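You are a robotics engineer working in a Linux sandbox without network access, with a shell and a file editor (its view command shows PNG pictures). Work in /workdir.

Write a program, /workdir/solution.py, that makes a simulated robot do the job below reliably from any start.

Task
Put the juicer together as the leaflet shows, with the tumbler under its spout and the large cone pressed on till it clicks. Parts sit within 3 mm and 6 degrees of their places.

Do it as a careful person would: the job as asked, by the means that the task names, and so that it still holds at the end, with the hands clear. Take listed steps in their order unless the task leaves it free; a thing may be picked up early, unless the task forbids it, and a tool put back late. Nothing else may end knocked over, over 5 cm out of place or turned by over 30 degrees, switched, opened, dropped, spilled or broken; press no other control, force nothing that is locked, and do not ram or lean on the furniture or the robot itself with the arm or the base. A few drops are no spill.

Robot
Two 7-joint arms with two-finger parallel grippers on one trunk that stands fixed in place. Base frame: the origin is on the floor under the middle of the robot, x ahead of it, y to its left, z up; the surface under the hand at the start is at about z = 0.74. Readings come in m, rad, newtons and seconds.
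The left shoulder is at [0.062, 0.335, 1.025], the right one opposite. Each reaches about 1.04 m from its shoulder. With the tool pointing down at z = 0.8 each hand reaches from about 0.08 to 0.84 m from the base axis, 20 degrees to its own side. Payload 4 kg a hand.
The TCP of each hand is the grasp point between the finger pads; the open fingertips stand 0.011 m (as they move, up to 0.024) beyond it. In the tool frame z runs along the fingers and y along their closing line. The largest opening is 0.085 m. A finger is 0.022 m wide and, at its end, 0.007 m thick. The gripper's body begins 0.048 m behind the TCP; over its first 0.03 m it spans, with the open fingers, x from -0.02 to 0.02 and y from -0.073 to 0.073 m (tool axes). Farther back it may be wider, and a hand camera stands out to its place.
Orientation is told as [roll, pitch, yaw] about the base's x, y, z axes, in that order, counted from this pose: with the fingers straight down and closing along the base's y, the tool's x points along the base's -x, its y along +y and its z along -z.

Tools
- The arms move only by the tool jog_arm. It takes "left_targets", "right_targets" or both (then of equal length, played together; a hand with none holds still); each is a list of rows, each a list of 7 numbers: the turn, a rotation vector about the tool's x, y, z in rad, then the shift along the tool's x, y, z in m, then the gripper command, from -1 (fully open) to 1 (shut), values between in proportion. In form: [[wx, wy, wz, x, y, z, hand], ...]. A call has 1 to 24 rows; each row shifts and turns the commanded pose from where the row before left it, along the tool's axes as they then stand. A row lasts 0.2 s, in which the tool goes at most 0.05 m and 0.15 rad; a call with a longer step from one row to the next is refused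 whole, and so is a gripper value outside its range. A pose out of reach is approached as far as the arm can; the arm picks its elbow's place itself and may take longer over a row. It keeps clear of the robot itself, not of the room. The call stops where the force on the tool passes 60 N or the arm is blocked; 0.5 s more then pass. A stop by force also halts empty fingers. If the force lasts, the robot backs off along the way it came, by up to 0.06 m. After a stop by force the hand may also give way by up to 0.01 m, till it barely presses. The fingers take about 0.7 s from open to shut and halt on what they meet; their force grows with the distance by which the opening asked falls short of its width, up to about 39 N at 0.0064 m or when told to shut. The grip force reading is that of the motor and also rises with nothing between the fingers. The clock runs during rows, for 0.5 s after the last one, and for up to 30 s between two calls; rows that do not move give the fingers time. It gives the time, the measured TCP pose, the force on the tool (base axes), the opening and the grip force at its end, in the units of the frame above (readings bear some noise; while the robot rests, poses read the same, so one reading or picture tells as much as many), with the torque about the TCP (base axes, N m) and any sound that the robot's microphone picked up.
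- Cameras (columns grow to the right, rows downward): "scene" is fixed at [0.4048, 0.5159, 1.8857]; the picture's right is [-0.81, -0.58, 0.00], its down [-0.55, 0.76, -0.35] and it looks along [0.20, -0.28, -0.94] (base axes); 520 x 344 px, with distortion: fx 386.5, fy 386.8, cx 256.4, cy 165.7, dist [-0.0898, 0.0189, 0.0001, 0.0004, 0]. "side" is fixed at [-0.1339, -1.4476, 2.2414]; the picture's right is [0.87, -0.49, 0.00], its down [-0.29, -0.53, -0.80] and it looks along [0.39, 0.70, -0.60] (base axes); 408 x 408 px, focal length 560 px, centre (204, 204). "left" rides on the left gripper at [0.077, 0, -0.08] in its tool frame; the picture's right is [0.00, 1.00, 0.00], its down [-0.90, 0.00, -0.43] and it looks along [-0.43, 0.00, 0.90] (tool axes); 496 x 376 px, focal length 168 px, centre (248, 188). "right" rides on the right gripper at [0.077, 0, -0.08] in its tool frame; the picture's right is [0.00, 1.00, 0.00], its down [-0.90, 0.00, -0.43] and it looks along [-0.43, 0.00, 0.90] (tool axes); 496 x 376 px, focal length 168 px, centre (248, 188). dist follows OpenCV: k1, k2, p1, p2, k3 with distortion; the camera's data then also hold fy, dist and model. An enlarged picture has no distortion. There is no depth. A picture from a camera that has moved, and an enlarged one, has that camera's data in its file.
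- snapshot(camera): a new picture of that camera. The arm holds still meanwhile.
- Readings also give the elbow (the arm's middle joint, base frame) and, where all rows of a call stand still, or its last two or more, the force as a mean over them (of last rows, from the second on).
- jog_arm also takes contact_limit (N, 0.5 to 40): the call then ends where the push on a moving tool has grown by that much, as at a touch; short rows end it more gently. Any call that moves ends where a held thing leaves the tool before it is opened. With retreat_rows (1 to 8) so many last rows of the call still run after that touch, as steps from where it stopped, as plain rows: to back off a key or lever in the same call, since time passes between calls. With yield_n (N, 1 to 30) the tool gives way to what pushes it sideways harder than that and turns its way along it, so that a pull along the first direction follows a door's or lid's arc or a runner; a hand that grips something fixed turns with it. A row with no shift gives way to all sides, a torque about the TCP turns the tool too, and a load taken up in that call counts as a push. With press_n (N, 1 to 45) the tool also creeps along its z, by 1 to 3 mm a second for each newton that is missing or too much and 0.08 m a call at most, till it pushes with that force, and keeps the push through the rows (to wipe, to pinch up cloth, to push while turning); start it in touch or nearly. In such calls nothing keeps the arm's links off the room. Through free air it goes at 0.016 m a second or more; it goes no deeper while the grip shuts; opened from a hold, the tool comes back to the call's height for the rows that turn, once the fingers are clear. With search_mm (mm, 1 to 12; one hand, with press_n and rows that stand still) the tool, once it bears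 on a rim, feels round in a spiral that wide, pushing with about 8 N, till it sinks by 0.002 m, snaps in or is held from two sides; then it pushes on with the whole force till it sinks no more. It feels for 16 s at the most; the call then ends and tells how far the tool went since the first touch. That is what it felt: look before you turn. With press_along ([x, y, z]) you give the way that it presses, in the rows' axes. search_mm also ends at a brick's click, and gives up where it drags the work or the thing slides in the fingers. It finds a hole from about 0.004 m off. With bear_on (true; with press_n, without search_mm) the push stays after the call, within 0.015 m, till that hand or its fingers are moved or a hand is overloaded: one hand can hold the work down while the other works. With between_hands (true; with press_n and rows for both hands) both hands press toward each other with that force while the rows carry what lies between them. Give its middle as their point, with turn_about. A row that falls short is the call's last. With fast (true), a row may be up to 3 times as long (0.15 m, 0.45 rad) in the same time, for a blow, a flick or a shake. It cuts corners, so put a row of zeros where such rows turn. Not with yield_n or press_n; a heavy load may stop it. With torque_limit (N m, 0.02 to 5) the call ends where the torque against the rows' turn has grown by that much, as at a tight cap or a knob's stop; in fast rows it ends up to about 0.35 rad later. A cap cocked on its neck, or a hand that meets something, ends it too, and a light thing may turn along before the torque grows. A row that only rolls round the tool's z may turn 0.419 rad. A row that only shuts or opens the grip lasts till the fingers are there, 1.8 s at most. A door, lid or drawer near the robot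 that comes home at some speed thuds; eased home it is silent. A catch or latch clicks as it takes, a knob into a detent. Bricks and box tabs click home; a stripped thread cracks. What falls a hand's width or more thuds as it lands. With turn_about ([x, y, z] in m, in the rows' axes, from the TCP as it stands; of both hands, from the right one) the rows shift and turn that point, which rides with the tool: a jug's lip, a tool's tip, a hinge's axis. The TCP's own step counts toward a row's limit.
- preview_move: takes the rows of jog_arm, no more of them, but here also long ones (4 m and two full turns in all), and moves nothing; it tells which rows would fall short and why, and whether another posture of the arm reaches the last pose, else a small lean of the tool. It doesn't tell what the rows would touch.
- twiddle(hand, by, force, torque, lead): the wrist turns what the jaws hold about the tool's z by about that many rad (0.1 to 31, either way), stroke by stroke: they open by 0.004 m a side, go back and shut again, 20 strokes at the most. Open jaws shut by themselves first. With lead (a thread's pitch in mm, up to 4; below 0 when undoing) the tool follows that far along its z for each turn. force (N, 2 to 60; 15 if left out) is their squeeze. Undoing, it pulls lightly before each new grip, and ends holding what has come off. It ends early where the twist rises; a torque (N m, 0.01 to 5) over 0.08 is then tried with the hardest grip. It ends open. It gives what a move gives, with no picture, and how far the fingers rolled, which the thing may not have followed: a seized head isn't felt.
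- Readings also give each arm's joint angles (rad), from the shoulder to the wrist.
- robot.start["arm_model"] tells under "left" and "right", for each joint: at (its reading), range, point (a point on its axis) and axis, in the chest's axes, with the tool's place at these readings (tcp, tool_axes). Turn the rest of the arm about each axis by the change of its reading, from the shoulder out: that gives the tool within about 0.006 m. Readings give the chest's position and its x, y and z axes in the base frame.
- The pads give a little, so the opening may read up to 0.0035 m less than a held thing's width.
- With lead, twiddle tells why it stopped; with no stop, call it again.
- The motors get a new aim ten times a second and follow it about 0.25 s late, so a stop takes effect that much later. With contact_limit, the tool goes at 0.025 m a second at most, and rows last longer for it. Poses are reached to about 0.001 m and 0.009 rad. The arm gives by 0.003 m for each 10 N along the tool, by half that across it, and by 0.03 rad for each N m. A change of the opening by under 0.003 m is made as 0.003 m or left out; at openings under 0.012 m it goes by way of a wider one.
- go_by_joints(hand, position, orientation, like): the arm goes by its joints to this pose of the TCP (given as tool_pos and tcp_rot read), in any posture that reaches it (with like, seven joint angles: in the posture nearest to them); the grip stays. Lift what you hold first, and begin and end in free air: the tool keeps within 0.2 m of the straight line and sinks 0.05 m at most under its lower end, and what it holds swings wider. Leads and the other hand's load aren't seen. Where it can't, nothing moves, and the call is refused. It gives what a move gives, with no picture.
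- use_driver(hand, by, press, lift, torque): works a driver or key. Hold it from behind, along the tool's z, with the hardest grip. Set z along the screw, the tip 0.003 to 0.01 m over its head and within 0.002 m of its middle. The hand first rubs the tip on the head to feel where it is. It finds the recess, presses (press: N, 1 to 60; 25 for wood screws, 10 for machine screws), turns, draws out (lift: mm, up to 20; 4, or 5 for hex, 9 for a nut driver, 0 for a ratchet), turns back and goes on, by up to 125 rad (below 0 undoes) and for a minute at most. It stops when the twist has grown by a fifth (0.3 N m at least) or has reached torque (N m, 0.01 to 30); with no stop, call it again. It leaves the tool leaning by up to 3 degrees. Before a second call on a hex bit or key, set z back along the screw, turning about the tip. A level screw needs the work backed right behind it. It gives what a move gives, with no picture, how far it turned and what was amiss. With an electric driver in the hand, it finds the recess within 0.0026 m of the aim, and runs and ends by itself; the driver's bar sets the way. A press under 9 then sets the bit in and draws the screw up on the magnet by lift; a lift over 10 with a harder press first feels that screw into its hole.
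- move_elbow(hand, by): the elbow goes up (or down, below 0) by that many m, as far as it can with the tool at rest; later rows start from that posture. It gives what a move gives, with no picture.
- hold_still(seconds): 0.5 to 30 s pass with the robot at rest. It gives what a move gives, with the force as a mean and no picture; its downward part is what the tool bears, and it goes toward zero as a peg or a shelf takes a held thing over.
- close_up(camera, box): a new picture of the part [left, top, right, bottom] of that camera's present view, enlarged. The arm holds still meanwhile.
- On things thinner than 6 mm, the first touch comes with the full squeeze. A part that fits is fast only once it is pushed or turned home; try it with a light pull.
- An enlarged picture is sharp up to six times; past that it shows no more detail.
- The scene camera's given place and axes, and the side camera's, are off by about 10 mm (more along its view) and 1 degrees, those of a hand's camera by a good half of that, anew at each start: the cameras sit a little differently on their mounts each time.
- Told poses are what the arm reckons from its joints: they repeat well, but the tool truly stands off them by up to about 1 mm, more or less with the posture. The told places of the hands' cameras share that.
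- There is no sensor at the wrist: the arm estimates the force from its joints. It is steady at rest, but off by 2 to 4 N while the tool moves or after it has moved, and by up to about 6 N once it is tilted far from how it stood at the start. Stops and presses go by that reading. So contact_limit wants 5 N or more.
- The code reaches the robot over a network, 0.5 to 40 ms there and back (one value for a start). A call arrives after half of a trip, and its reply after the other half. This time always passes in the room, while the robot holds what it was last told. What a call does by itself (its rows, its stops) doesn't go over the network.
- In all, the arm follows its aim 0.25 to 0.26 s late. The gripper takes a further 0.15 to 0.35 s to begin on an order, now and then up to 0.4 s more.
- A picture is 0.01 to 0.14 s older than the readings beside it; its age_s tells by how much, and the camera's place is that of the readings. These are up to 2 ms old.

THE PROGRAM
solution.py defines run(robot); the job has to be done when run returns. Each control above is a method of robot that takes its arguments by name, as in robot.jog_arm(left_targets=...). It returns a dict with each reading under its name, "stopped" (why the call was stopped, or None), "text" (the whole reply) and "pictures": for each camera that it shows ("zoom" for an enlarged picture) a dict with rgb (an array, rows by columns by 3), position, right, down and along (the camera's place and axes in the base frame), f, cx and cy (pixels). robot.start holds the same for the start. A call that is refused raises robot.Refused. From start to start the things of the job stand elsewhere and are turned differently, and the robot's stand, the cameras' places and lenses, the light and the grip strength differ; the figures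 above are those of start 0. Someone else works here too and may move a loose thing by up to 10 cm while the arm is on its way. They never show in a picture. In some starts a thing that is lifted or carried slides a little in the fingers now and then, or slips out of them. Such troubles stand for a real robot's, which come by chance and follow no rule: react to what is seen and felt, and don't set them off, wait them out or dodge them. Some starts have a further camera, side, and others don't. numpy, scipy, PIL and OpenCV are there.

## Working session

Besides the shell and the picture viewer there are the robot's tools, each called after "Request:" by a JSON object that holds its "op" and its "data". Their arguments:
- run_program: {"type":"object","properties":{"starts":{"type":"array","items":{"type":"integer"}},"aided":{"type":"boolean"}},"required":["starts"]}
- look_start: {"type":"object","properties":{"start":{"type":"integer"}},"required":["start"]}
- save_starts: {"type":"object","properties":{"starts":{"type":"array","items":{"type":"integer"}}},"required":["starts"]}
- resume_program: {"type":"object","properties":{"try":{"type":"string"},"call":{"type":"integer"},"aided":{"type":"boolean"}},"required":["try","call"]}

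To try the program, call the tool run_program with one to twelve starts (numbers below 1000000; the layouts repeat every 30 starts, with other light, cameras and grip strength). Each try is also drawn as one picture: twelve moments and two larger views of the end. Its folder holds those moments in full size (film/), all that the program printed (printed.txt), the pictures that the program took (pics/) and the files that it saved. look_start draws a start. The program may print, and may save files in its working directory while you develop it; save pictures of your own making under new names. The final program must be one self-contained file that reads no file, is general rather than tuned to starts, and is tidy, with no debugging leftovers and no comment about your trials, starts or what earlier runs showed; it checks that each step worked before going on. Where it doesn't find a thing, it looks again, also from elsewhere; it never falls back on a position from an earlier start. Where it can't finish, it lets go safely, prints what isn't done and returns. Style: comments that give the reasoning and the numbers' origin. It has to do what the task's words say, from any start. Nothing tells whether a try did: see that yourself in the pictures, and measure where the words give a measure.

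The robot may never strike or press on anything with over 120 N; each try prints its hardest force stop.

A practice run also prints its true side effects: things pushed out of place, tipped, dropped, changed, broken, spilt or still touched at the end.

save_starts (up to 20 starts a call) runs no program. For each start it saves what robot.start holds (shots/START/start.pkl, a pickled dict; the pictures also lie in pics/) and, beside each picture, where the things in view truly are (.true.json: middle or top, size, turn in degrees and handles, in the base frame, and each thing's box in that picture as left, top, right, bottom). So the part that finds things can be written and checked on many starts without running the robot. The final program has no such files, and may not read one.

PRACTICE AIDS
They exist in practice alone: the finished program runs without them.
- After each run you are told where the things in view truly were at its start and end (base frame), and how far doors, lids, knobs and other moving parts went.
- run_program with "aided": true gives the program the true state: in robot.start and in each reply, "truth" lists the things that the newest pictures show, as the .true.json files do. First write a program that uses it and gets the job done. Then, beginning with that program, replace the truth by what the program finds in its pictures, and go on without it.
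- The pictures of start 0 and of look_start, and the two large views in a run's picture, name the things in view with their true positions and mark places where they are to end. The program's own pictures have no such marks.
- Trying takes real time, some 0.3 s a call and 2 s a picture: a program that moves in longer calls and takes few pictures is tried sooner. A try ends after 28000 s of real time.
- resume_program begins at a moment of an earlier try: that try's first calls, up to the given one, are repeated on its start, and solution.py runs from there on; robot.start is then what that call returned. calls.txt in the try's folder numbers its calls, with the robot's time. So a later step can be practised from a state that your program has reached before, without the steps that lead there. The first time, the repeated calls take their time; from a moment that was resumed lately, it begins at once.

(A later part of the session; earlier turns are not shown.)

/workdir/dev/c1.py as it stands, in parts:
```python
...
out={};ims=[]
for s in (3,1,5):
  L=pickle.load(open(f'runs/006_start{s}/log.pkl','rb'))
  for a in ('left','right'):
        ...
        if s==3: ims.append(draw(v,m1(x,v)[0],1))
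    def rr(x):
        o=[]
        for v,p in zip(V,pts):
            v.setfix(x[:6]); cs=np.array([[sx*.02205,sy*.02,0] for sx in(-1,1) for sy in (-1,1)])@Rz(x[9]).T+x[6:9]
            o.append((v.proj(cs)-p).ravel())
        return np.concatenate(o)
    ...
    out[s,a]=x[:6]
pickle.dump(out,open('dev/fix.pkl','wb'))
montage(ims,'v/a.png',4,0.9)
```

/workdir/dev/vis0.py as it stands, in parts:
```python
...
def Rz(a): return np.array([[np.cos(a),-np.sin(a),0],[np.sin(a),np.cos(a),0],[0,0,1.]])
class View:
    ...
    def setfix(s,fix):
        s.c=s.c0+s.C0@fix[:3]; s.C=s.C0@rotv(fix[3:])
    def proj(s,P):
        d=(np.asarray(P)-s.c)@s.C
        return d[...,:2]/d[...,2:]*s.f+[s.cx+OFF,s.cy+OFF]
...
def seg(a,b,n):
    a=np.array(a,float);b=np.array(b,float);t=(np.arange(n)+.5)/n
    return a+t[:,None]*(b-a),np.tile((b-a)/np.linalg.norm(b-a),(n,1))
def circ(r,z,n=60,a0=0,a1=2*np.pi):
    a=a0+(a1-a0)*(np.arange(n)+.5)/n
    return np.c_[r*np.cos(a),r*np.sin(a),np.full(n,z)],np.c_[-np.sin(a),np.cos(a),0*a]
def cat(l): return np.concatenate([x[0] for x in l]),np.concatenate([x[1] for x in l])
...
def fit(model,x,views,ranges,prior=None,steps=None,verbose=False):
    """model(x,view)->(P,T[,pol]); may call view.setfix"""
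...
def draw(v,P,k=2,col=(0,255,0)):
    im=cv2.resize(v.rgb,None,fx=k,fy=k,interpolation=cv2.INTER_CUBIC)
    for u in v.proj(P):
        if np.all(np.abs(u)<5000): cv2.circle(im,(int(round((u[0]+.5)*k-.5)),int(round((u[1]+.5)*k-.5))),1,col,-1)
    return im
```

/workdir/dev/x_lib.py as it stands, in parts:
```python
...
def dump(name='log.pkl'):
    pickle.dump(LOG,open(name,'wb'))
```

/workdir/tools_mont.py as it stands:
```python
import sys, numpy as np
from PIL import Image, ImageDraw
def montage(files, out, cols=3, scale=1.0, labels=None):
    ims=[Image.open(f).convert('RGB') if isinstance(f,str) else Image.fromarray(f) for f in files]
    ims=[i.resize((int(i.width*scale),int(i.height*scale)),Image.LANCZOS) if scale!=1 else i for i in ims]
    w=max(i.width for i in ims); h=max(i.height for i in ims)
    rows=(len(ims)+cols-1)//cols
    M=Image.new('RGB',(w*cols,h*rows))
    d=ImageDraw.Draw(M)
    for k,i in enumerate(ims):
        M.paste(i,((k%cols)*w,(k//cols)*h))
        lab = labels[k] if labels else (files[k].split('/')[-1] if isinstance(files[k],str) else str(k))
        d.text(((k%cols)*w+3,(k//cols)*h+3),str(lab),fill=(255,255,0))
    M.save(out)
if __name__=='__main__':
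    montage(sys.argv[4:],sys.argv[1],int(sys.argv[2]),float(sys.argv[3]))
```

View /workdir/v/a.png

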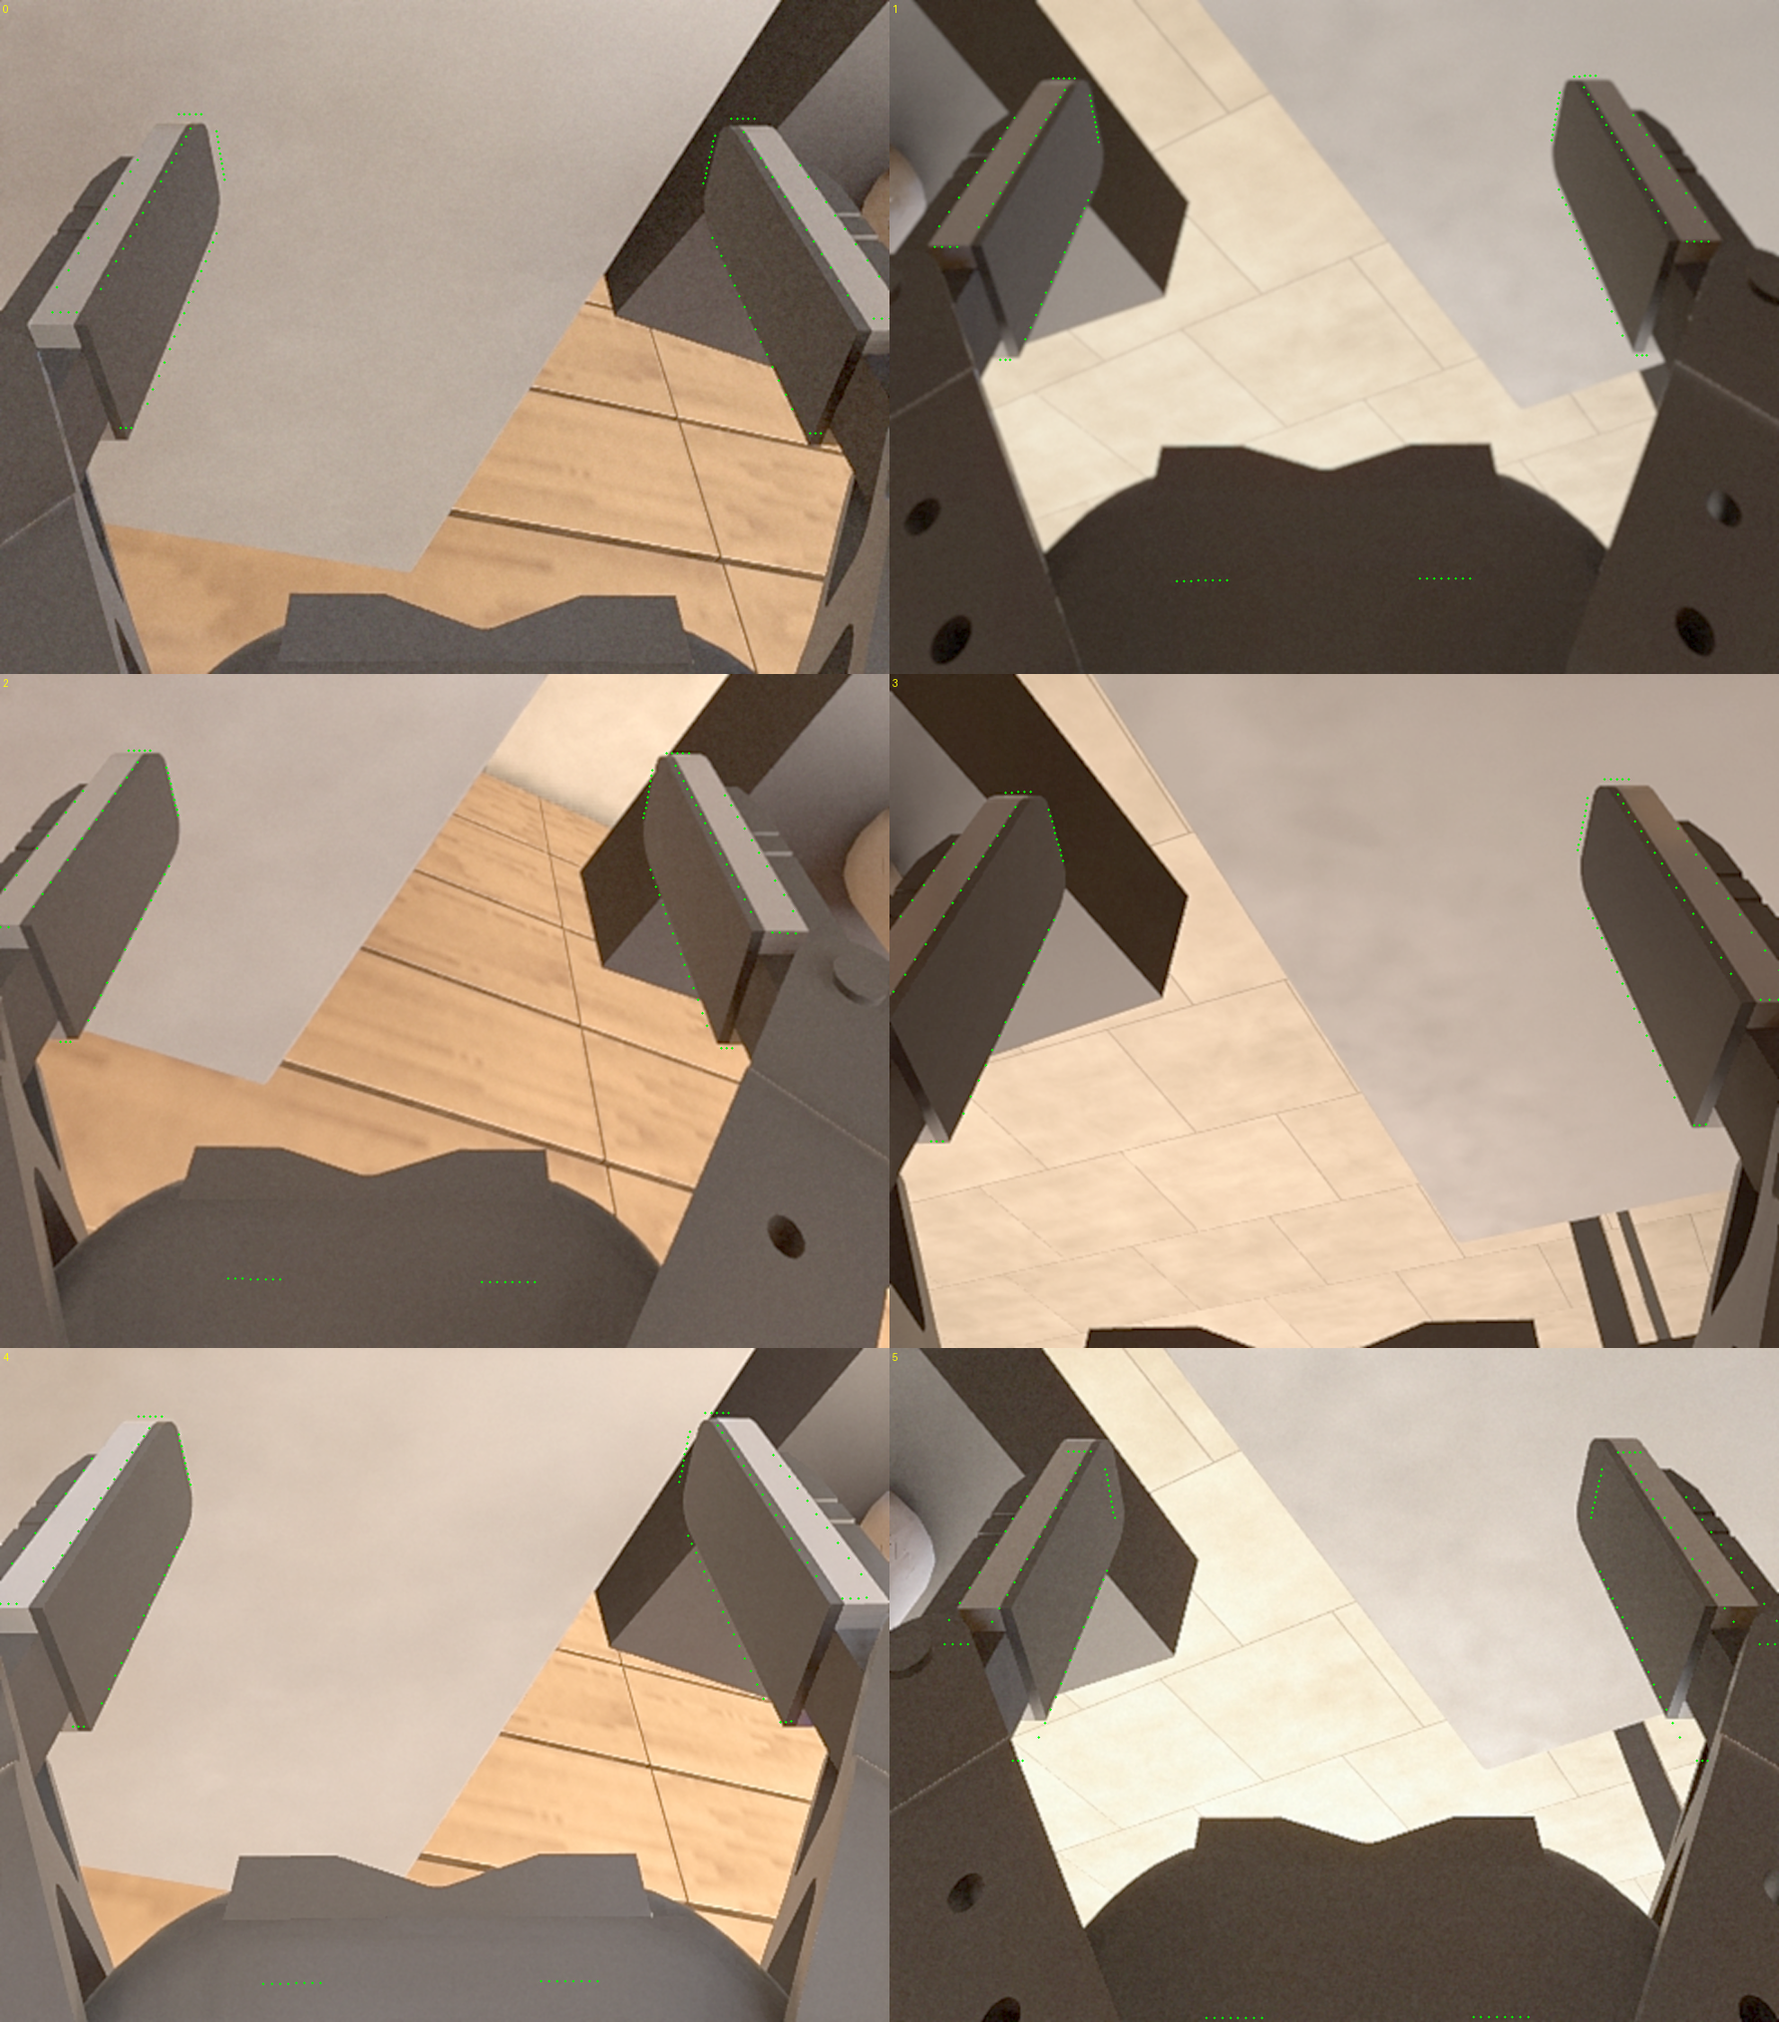

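```bash
cd /workdir; cat > dev/c2.py <<'EOF'
import sys; sys.path[:0]=['dev','.']
from vis0 import *
from tools_mont import montage
from scipy.optimize import least_squares
fix=pickle.load(open('dev/fix.pkl','rb'))
G=.04262
def fingers(q,palm=None):
    a,z0,t1,t2,cr=q; g=G; z1=.011
    l=[];pol=[]
    def add(A,B,n,p,sg):
        A=np.array(A,float);B=np.array(B,float)
        A[1]*=sg;B[1]*=sg
        l.append(seg(A,B,n)); pol.extend([p*sg]*n)
    for sg in (1,-1):
        add([-a,g,z0+.002],[-a,g,z1-.006],16,0,sg)
        add([-a+.005,g,z1],[a-.005,g,z1],10,0,sg)
        add([a,g+t1,z0+.002],[a,g+t1,z1-.005],16,-1,sg)
        add([a,g+t2,z0+.002],[a,g+t2,z1-.012],10,1,sg)
        add([a-cr,g+.001,z1-cr],[a-cr,g+t2-.0008,z1-cr],5,0,sg)
        add([a,g+t1+.0008,z0],[a,g+t2-.0008,z0],4,0,sg)
        add([-a,g+.0005,z0],[-a,g+.0025,z0],3,0,sg)
        if palm is not None:
            px,pz,pw,pi,vz,sz=palm
            add([px,pi+.001,pz],[px,pw-.001,pz],8,0,sg)
            add([px,.0015,pz+(vz-pz)*(1-.0015/pi)],[px,pi-.001,pz+(vz-pz)*.001/pi],6,0,sg)
            add([px,pw,pz-.0007],[px,pw,pz-.003],5,0,sg)
    return (*cat(l),np.array(pol))
q0=np.array([.011,-.0268,.0013,.0065,.0013])
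keys=list(fix); D=[]
for (s,a),f in fix.items():
    L=pickle.load(open(f'runs/006_start{s}/log.pkl','rb'))
    for e in L:
        if e['arm']==a and e['tag'] in('fingers','f0','f1'):
            v=View(e['pic'],f); v.e=e; v.key=keys.index((s,a)); D.append(v)
def mk(v,o): return o[0]@v.e['R'].T+v.e['p'],o[1]@v.e['R'].T,o[2]
X=[]
for k in range(6):
    V=[v for v in D if v.key==k]; x=fix[keys[k]].copy()
    if k==5: x[:3]+=[0,.002,-.002]
    def m(x,v): v.setfix(x); return mk(v,fingers(q0))
    x,r,wt,cov=fit(m,x,V[:1],[10,8,6,4,3],prior=np.array([1,1,1,.001,.001,.001]))
    x,r,wt,cov=fit(m,x,V,[4,3,2],prior=np.array([1,1,1,.01,.01,.01])); X.append(x)
    print(keys[k],x*1000,(x-fix[keys[k]])*1000,np.sqrt((wt*r*r).sum()/wt.sum()))
def m(x,v): v.setfix(x[5+6*v.key:11+6*v.key]); return mk(v,fingers(x[:5]))
x,r,wt,cov=fit(m,np.r_[q0,np.ravel(X)],D,[3,3,2,2]); print(x[:5]*1000,np.sqrt((wt*r*r).sum()/wt.sum()))
for k in range(6): print(keys[k],x[5+6*k:11+6*k]*1000,(x[5+6*k:11+6*k]-fix[keys[k]])*1000)
cl=[[(291,595),(678,598),(386,596),(583,597),(487,631)],[(274,448),(602,445),(355,447),(522,446),(438,471)],[(196,474),(547,478),(283,475),(460,477),(369,503)],[(201,657),(645,647),(311,655),(536,650)],[(240,510),(637,507),(338,509),(541,508),(438,540)],[(311,471),(646,470),(395,471),(565,470),(480,497)]]
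F=[v for v in D if v.e['tag']=='fingers']
def rr(p):
    px,pz,pw,pi,vz=p; o=[]
    for v,c in zip(F,cl):
        m(x,v); P=np.array([[px,-pw,pz],[px,pw,pz],[px,-pi,pz],[px,pi,pz],[px,0,vz]])[:len(c)]
        o.append((v.proj(P@v.e['R'].T+v.e['p'])-((np.array(c)+.5)/1.8-.5)).ravel())
    return np.concatenate(o)
q=least_squares(rr,[.018,-.048,.018,.009,-.05],x_scale=1e-3); print(q.x*1000,np.sqrt(np.mean(q.fun**2)))
def m(x,v): v.setfix(x[11+6*v.key:17+6*v.key]); return mk(v,fingers(x[:5],x[5:11]))
x,r,wt,cov=fit(m,np.r_[x[:5],q.x,0,x[5:]],D,[3,3,2,2],prior=np.full(47,1.)); print(x[:11]*1000,np.sqrt((wt*r*r).sum()/wt.sum()))
for k in range(6): print(keys[k],x[11+6*k:17+6*k]*1000,(x[11+6*k:17+6*k]-fix[keys[k]])*1000, np.sqrt(np.diag(cov))[11+6*k:17+6*k]*300)
pickle.dump({keys[k]:x[11+6*k:17+6*k] for k in range(6)},open('dev/fix2.pkl','wb'))
ims=[draw(v,m(x,v)[0],2) for v in F]
ims=[(255*(im/255.)**.6).astype(np.uint8) for im in ims]
montage(ims[2:],'v/a.png',2,0.9)
EOF
python dev/c2.py
```

```text
(3, 'left') [-3.6311 -2.1494  6.8742  8.2106  4.661  -7.3998] [ 0.1606  0.1232  2.0467  4.0199  1.9912 -0.579 ] 0.556517599777621
(3, 'right') [-0.8782  2.4545 -2.8236 -0.5716  4.241   2.93  ] [-0.1709  0.1652 -0.0182 -0.7566 -1.0603  0.6379] 0.5676320014530017
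(1, 'left') [  6.1667   2.0126   2.8296 -14.8737  -3.5778  -5.4119] [-0.5651  0.091   0.3152 -2.9128  3.4872 -0.3036] 0.5661193225770326
(1, 'right') [ 0.3587  0.0531 12.6904  7.2432  1.0822 17.5962] [-0.4729  0.636   0.5644  7.0601  0.1617 -2.5173] 0.6185602188650681
(5, 'left') [ 0.0412  4.742   9.1531 -8.8755  8.1152  0.654 ] [-1.6457 -0.0658  1.1326 -0.0141  6.6779 -5.2888] 0.6012030758305803
(5, 'right') [-4.6678  1.4164 -1.5934  3.5556 -1.2715  3.9509] [ 1.1461  1.7692 -5.0435 -1.4252 -5.1545  5.3077] 0.48789754688922615
[ 10.9255 -26.4447   1.5748   6.6661   1.3714] 0.32032305878002726
(3, 'left') [-3.4197 -2.9893  7.0866  0.7227  3.4056 -5.8401] [ 0.372  -0.7168  2.2591 -3.468   0.7358  0.9808]
(3, 'right') [-1.1527  2.2444 -2.8225 -0.1172  6.2386  1.8865] [-0.4455 -0.0449 -0.0171 -0.3022  0.9373 -0.4056]
(1, 'left') [  6.3433   1.8105   2.8255 -14.2417  -4.694   -5.287 ] [-0.3886 -0.111   0.3111 -2.2808  2.371  -0.1787]
(1, 'right') [ 0.0868 -0.5201 12.7969  2.6781  2.9529 15.7526] [-0.7448  0.0628  0.6709  2.495   2.0323 -4.3609]
(5, 'left') [ 0.0633  4.6069  9.1637 -7.4087  7.7643  1.021 ] [-1.6236 -0.2009  1.1433  1.4527  6.327  -4.9218]
(5, 'right') [-4.7542  1.1245 -1.5495  2.8744 -0.5986  3.834 ] [ 1.0597  1.4773 -4.9996 -2.1063 -4.4817  5.1908]
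[  9.4484 -48.227   15.4974   7.8733 -50.223 ] 0.6896978098617654
[ 10.9185 -26.4431   1.5851   6.6777   1.359    9.5209 -48.247   15.532    7.9573 -50.3877   0.    ] 0.3247787413689842
(3, 'left') [-3.5282 -2.9064  7.0351  1.6383  4.1991 -6.2833] [ 0.2634 -0.6339  2.2076 -2.5523  1.5293  0.5375] [0.0402 0.05   0.0275 0.6152 0.2903 0.2427]
(3, 'right') [-1.3848  1.743  -2.5965 -5.1378  7.5934  0.4874] [-0.6776 -0.5463  0.2089 -5.3228  2.2922 -1.8046] [0.0445 0.0638 0.0291 0.7268 0.3152 0.2821]
(1, 'left') [  6.3337   1.8801   2.7849 -13.4045  -4.6433  -5.3966] [-0.3981 -0.0414  0.2705 -1.4436  2.4217 -0.2884] [0.0445 0.0519 0.0265 0.6227 0.3235 0.2483]
(1, 'right') [ 0.1304 -0.5892 12.8365  1.9685  2.7167 16.0805] [-0.7011 -0.0063  0.7104  1.7854  1.7962 -4.0331] [0.0507 0.0477 0.0265 0.6169 0.3878 0.2604]
(5, 'left') [ 0.3308  4.835   9.056  -4.7675  5.884   2.3196] [-1.356   0.0272  1.0355  4.0939  4.4467 -3.6232] [0.0355 0.0465 0.0228 0.6006 0.2702 0.2235]
(5, 'right') [-4.9202  1.0915 -1.5309  2.5593  0.5833  3.2421] [ 0.8937  1.4443 -4.9809 -2.4214 -3.2998  4.5989] [0.0407 0.0543 0.0273 0.6256 0.2887 0.2271]
```

View /workdir/v/a.png

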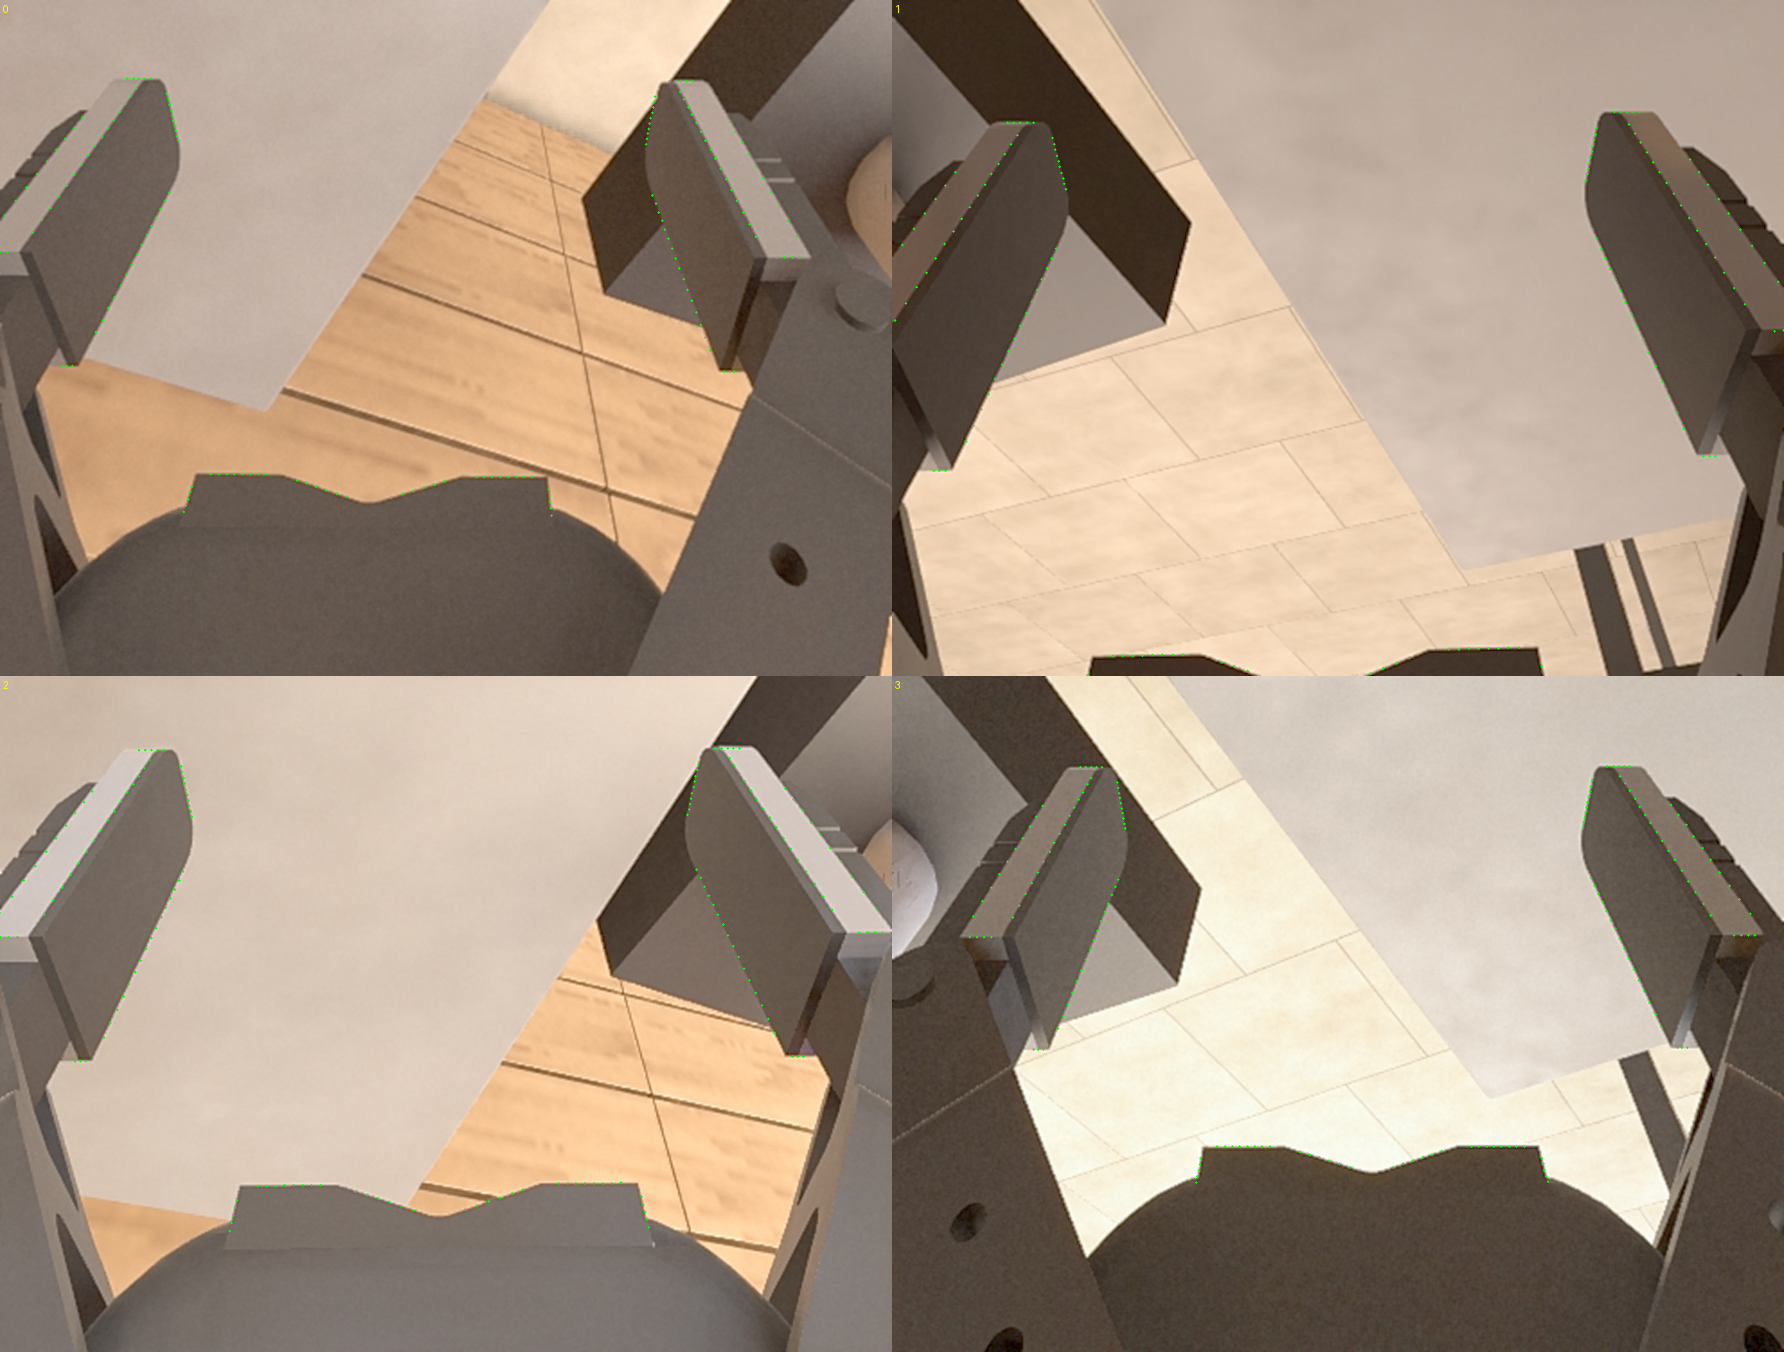

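```bash
cd /workdir; python - <<'EOF'
s=open('dev/c1.py').read()
s=s[:s.index("    def rr(x):")]+"    out[s,a]=pts\npickle.dump(out,open('dev/pts.pkl','wb'))\n"
exec(s)
EOF
cat > dev/c3.py <<'EOF'
import sys; sys.path[:0]=['dev','.']
from vis0 import *
from scipy.optimize import least_squares
pts=pickle.load(open('dev/pts.pkl','rb')); fix=pickle.load(open('dev/fix2.pkl','rb'))
for (s,a),f in fix.items():
    L=[e for e in pickle.load(open(f'runs/006_start{s}/log.pkl','rb')) if e['arm']==a]
    e0=[e for e in L if e['tag']=='fingers'][0]; v0=View(e0['pic'],f)
    Mp=e0['R'].T@(v0.c-e0['p']); MR=e0['R'].T@v0.C
    E=[e for e in L if e['tag']=='block']
    t=[t for t in E[0]['truth'] if t['name']=='drip block'][0]
    rel=np.array([np.r_[e['R'].T@(View(e['pic']).c-e['p']),Rot.from_matrix(e0['R'].T@View(e0['pic']).C@(e['R'].T@View(e['pic']).C).T).as_rotvec()] for e in L])
    print(s,a,t['centre'],t['yaw'],'told mount mean',rel.mean(0)*1000,'sd',rel.std(0)*1000)
    for mode in (0,1):
        X=[]
        for e,p in zip(E,pts[s,a]):
            v=View(e['pic'],f)
            if mode: v.c=e['p']+e['R']@Mp; v.C=e['R']@MR
            def rr(x): return (v.proj(np.array([[sx*.02205,sy*.02,0] for sx in(-1,1) for sy in (-1,1)])@Rz(x[3]).T+x[:3])-p).ravel()
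            X.append(least_squares(rr,[*t['centre'][:2],.756,np.radians(t['yaw'])],x_scale=1e-3).x)
        X=np.array(X); print('   mode',mode,'mean',X.mean(0)*1000,'sd',X.std(0)*1000)
        if mode==0: print((X-X.mean(0)).T*1000)
EOF
python dev/c3.py
```

```text
3 left [0.412, 0.211, 0.748] -5.0 told mount mean [ 77.4856   0.0126 -80.5787   1.401    0.8875  -0.6811] sd [0.125  0.1398 0.17   1.3392 1.4163 0.579 ]
   mode 0 mean [413.4037 211.1579 756.5465 -79.6756] sd [0.4189 0.8479 0.5133 0.918 ]
[[-0.804   0.0463  0.5427  0.2593  0.3628 -0.245  -0.1621]
 [ 1.0186 -0.8749 -0.1116 -1.5569  0.4259  0.6141  0.4848]
 [-0.1108 -0.0185 -0.0308 -0.9497  0.0605  0.092   0.9573]
 [ 0.2043 -1.669  -0.2692 -0.8479  0.8234  0.711   1.0474]]
   mode 1 mean [413.3551 211.0474 756.0832 -78.2703] sd [0.3959 0.4077 0.2778 0.7586]
3 right [0.412, 0.211, 0.748] -5.0 told mount mean [ 76.9752   1.808  -79.6098   0.1147   0.4847   0.1114] sd [0.2075 0.113  0.171  0.8853 1.155  0.6151]
   mode 0 mean [412.3235 210.8134 756.7784 -77.5218] sd [0.6701 0.5444 0.418  1.3347]
[[ 0.62   -0.7192 -0.4976 -0.9775  0.1551  0.7691  0.6501]
 [ 0.0404 -0.1669  0.5555 -0.5568 -0.8854  0.2528  0.7606]
 [-0.0127 -0.5487 -0.0219 -0.3106 -0.3066  0.5273  0.6731]
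 [-0.0876  0.717   0.7961 -1.819   0.8869 -2.1305  1.637 ]]
   mode 1 mean [412.0207 210.6935 756.3574 -77.8906] sd [0.8145 0.6201 0.3705 1.0291]
1 left [0.446, 0.046, 0.748] -11.0 told mount mean [ 77.5347   0.0549 -80.6156   0.2231   0.0466   1.4705] sd [0.1116 0.2554 0.1378 0.8982 0.6548 1.3289]
   mode 0 mean [ 445.7643   45.6025  756.0076 -184.2365] sd [0.2732 0.2672 0.5173 0.7252]
[[ 0.1467 -0.137   0.0737 -0.5612 -0.0526  0.1692  0.3611]
 [ 0.4305 -0.0373 -0.3927 -0.2685 -0.1077  0.1387  0.2369]
 [-0.1082 -0.1745  0.3905 -1.0814  0.2811  0.0381  0.6544]
 [-0.7959 -0.2094 -0.8029  0.0474  1.4326 -0.1901  0.5184]]
   mode 1 mean [ 445.6839   45.7604  755.7648 -186.462 ] sd [0.0967 0.317  0.3185 0.9204]
1 right [0.446, 0.046, 0.748] -11.0 told mount mean [ 77.0041   1.8701 -79.6794  -0.2285  -0.5844   1.2705] sd [0.1336 0.2698 0.153  1.2802 1.2169 1.0175]
   mode 0 mean [ 445.6862   45.1445  755.8793 -184.9207] sd [0.2532 0.2585 0.2661 0.7703]
[[-0.3374 -0.0229  0.5448  0.0846 -0.1528 -0.0713 -0.0449]
 [ 0.0451  0.2151  0.1031 -0.225   0.4375 -0.2635 -0.3122]
 [ 0.2077  0.0927  0.2342 -0.0482 -0.4266  0.2888 -0.3485]
 [ 0.5436  0.4594 -0.2091 -1.1286  1.3078 -0.7569 -0.2163]]
   mode 1 mean [ 445.6907   45.2897  755.9935 -186.6381] sd [0.2428 0.214  0.248  0.9197]
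5 left [0.463, 0.199, 0.748] -14.0 told mount mean [ 77.5866  -0.006  -80.6748   0.1831  -0.2428  -0.2556] sd [0.2069 0.1358 0.1279 0.9385 0.9645 0.2468]
   mode 0 mean [ 462.7785  198.7955  755.5737 -249.1876] sd [0.577  0.5145 0.4216 0.7031]
[[ 0.3825  0.2583 -0.4294  0.1999  0.9374 -0.4454 -0.9033]
 [-0.3835  0.0106  0.8763 -0.03   -0.8656 -0.0396  0.4319]
 [ 0.1466  0.4583  0.0432 -0.2316  0.6175 -0.3729 -0.6611]
 [ 0.5318 -0.8662 -0.3423  0.8591  0.9511 -0.455  -0.6786]]
   mode 1 mean [ 463.004   198.832   755.6335 -248.9603] sd [0.5571 0.4024 0.2834 0.6975]
5 right [0.463, 0.199, 0.748] -14.0 told mount mean [ 77.1814   2.01   -79.7362   0.2492   0.2902  -0.2782] sd [0.2286 0.1427 0.1576 0.5976 0.955  0.7196]
   mode 0 mean [ 463.3361  199.0965  757.6542 -248.4339] sd [0.5252 0.6161 0.4092 1.372 ]
[[ 0.4361  0.1321 -0.1424 -1.1126  0.4131 -0.2214  0.4951]
 [ 0.257  -1.4368  0.1294  0.659   0.0459  0.2553  0.0902]
 [ 0.1864 -0.4765  0.4412 -0.1216  0.6736 -0.3436 -0.3594]
 [-0.0452 -3.0209  1.4456  1.1711 -0.172  -0.1164  0.7377]]
   mode 1 mean [ 463.6613  199.2521  757.4686 -247.8394] sd [0.5082 0.4811 0.3479 1.0778]
```

```bash
cd /workdir; cat > dev/g0.py <<'EOF'
import sys; sys.path[:0]=['dev','.']
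from vis0 import *
from tools_mont import montage
fix=pickle.load(open('dev/fix2.pkl','rb'))
MOUNT={}
for (s,a),f in fix.items():
    e0=[e for e in pickle.load(open(f'runs/006_start{s}/log.pkl','rb')) if e['arm']==a and e['tag']=='fingers'][0]; v0=View(e0['pic'],f)
    MOUNT[s,a]=(e0['R'].T@(v0.c-e0['p']),e0['R'].T@v0.C)
def views(path,s,tag):
    o=[]
    for e in pickle.load(open(path,'rb')):
        if e['tag']==tag:
            v=View(e['pic']); Mp,MR=MOUNT[s,e['arm']]; v.c=e['p']+e['R']@Mp; v.C=e['R']@MR; v.e=e; o.append(v)
    return o
def gam(im,g=.7): return (255*(im/255.)**g).astype(np.uint8)
def circles(tag,c,spec,V=None,k=1.6,ranges=(8,6,4,3,2),free_z=True):
    """spec rows: r,z,side  (side: 0 all, +1 near half, -1 far half)"""
    V=V or views('runs/004_start3/log.pkl',3,tag); n=len(spec)
    def m(x,v):
        l=[]
        o=x[2*n+2*V.index(v):][:2]
        for i,(r,z,side) in enumerate(spec):
            a=np.arctan2(v.c[1]-c[1],v.c[0]-c[0])
            w={0:np.pi,1:1.2,-1:1.2}[side]; a=a+(np.pi if side<0 else 0)
            l.append(circ(x[2*i],x[2*i+1],50,a-w,a+w))
        P,T=cat(l); return P+[c[0]+o[0]+x[-2],c[1]+o[1]+x[-1],.74],T
    x0=np.r_[np.ravel([s[:2] for s in spec])*1e-3,np.zeros(2*len(V)+2)]
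    x,r,wt,cov=fit(m,x0,V,ranges,prior=np.r_[[.01,.01 if free_z else 1e-5]*n,[.0003]*(2*len(V)),.01,.01])
    print(tag,x[:2*n].reshape(-1,2).round(5).tolist().__repr__(),x[2*n:]*1000,np.sqrt((wt*r*r).sum()/wt.sum()))
    return [gam(draw(v,m(x,v)[0],k)) for v in V]
EOF
cat > dev/g1.py <<'EOF'
from g0 import *
ims=[]
ims+=circles('amber tumbler',(.522,.183),[(27,68,0),(24.3,68,0),(21,0,1)])
d=np.radians(-109+90); ims+=circles('juice bowl',(.686+.016*np.cos(d),.285+.016*np.sin(d)),[(68,48,0),(64.5,48,0),(15.5,24,0),(12.5,24,0),(57,0,1),(54,4,-1)])
d=np.radians(-84+90); ims+=circles('juicer base',(.637+.036*np.cos(d),.072+.036*np.sin(d)),[(66,113,-1),(60,113,-1),(60,105,-1),(12,120,0)])
montage(ims,'v/a.png',3,.83)
ims=[]
ims+=circles('pulp strainer',(.802,-.114),[(64,40,0),(60.5,40,0),(69,25,1),(8.5,3,-1)])
ims+=circles('dust cover',(.683,.463),[(68,0,1),(12,80,-1),(10,58,1)])
ims+=circles('drive shaft',(.491,-.056),[(26,18,0),(26,0,1),(7.5,18,1)])
montage(ims,'v/b.png',3,.83)
EOF
PYTHONPATH=dev python dev/g1.py
```

```text
Traceback (most recent call last):
  File "/workdir/dev/g1.py", line 1, in <module>
    from g0 import *
  File "/workdir/dev/g0.py", line 2, in <module>
    from vis0 import *
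  File "/workdir/dev/vis0.py", line 1, in <module>
    import numpy as np, cv2, pickle
ModuleNotFoundError: No module named 'cv2'
```

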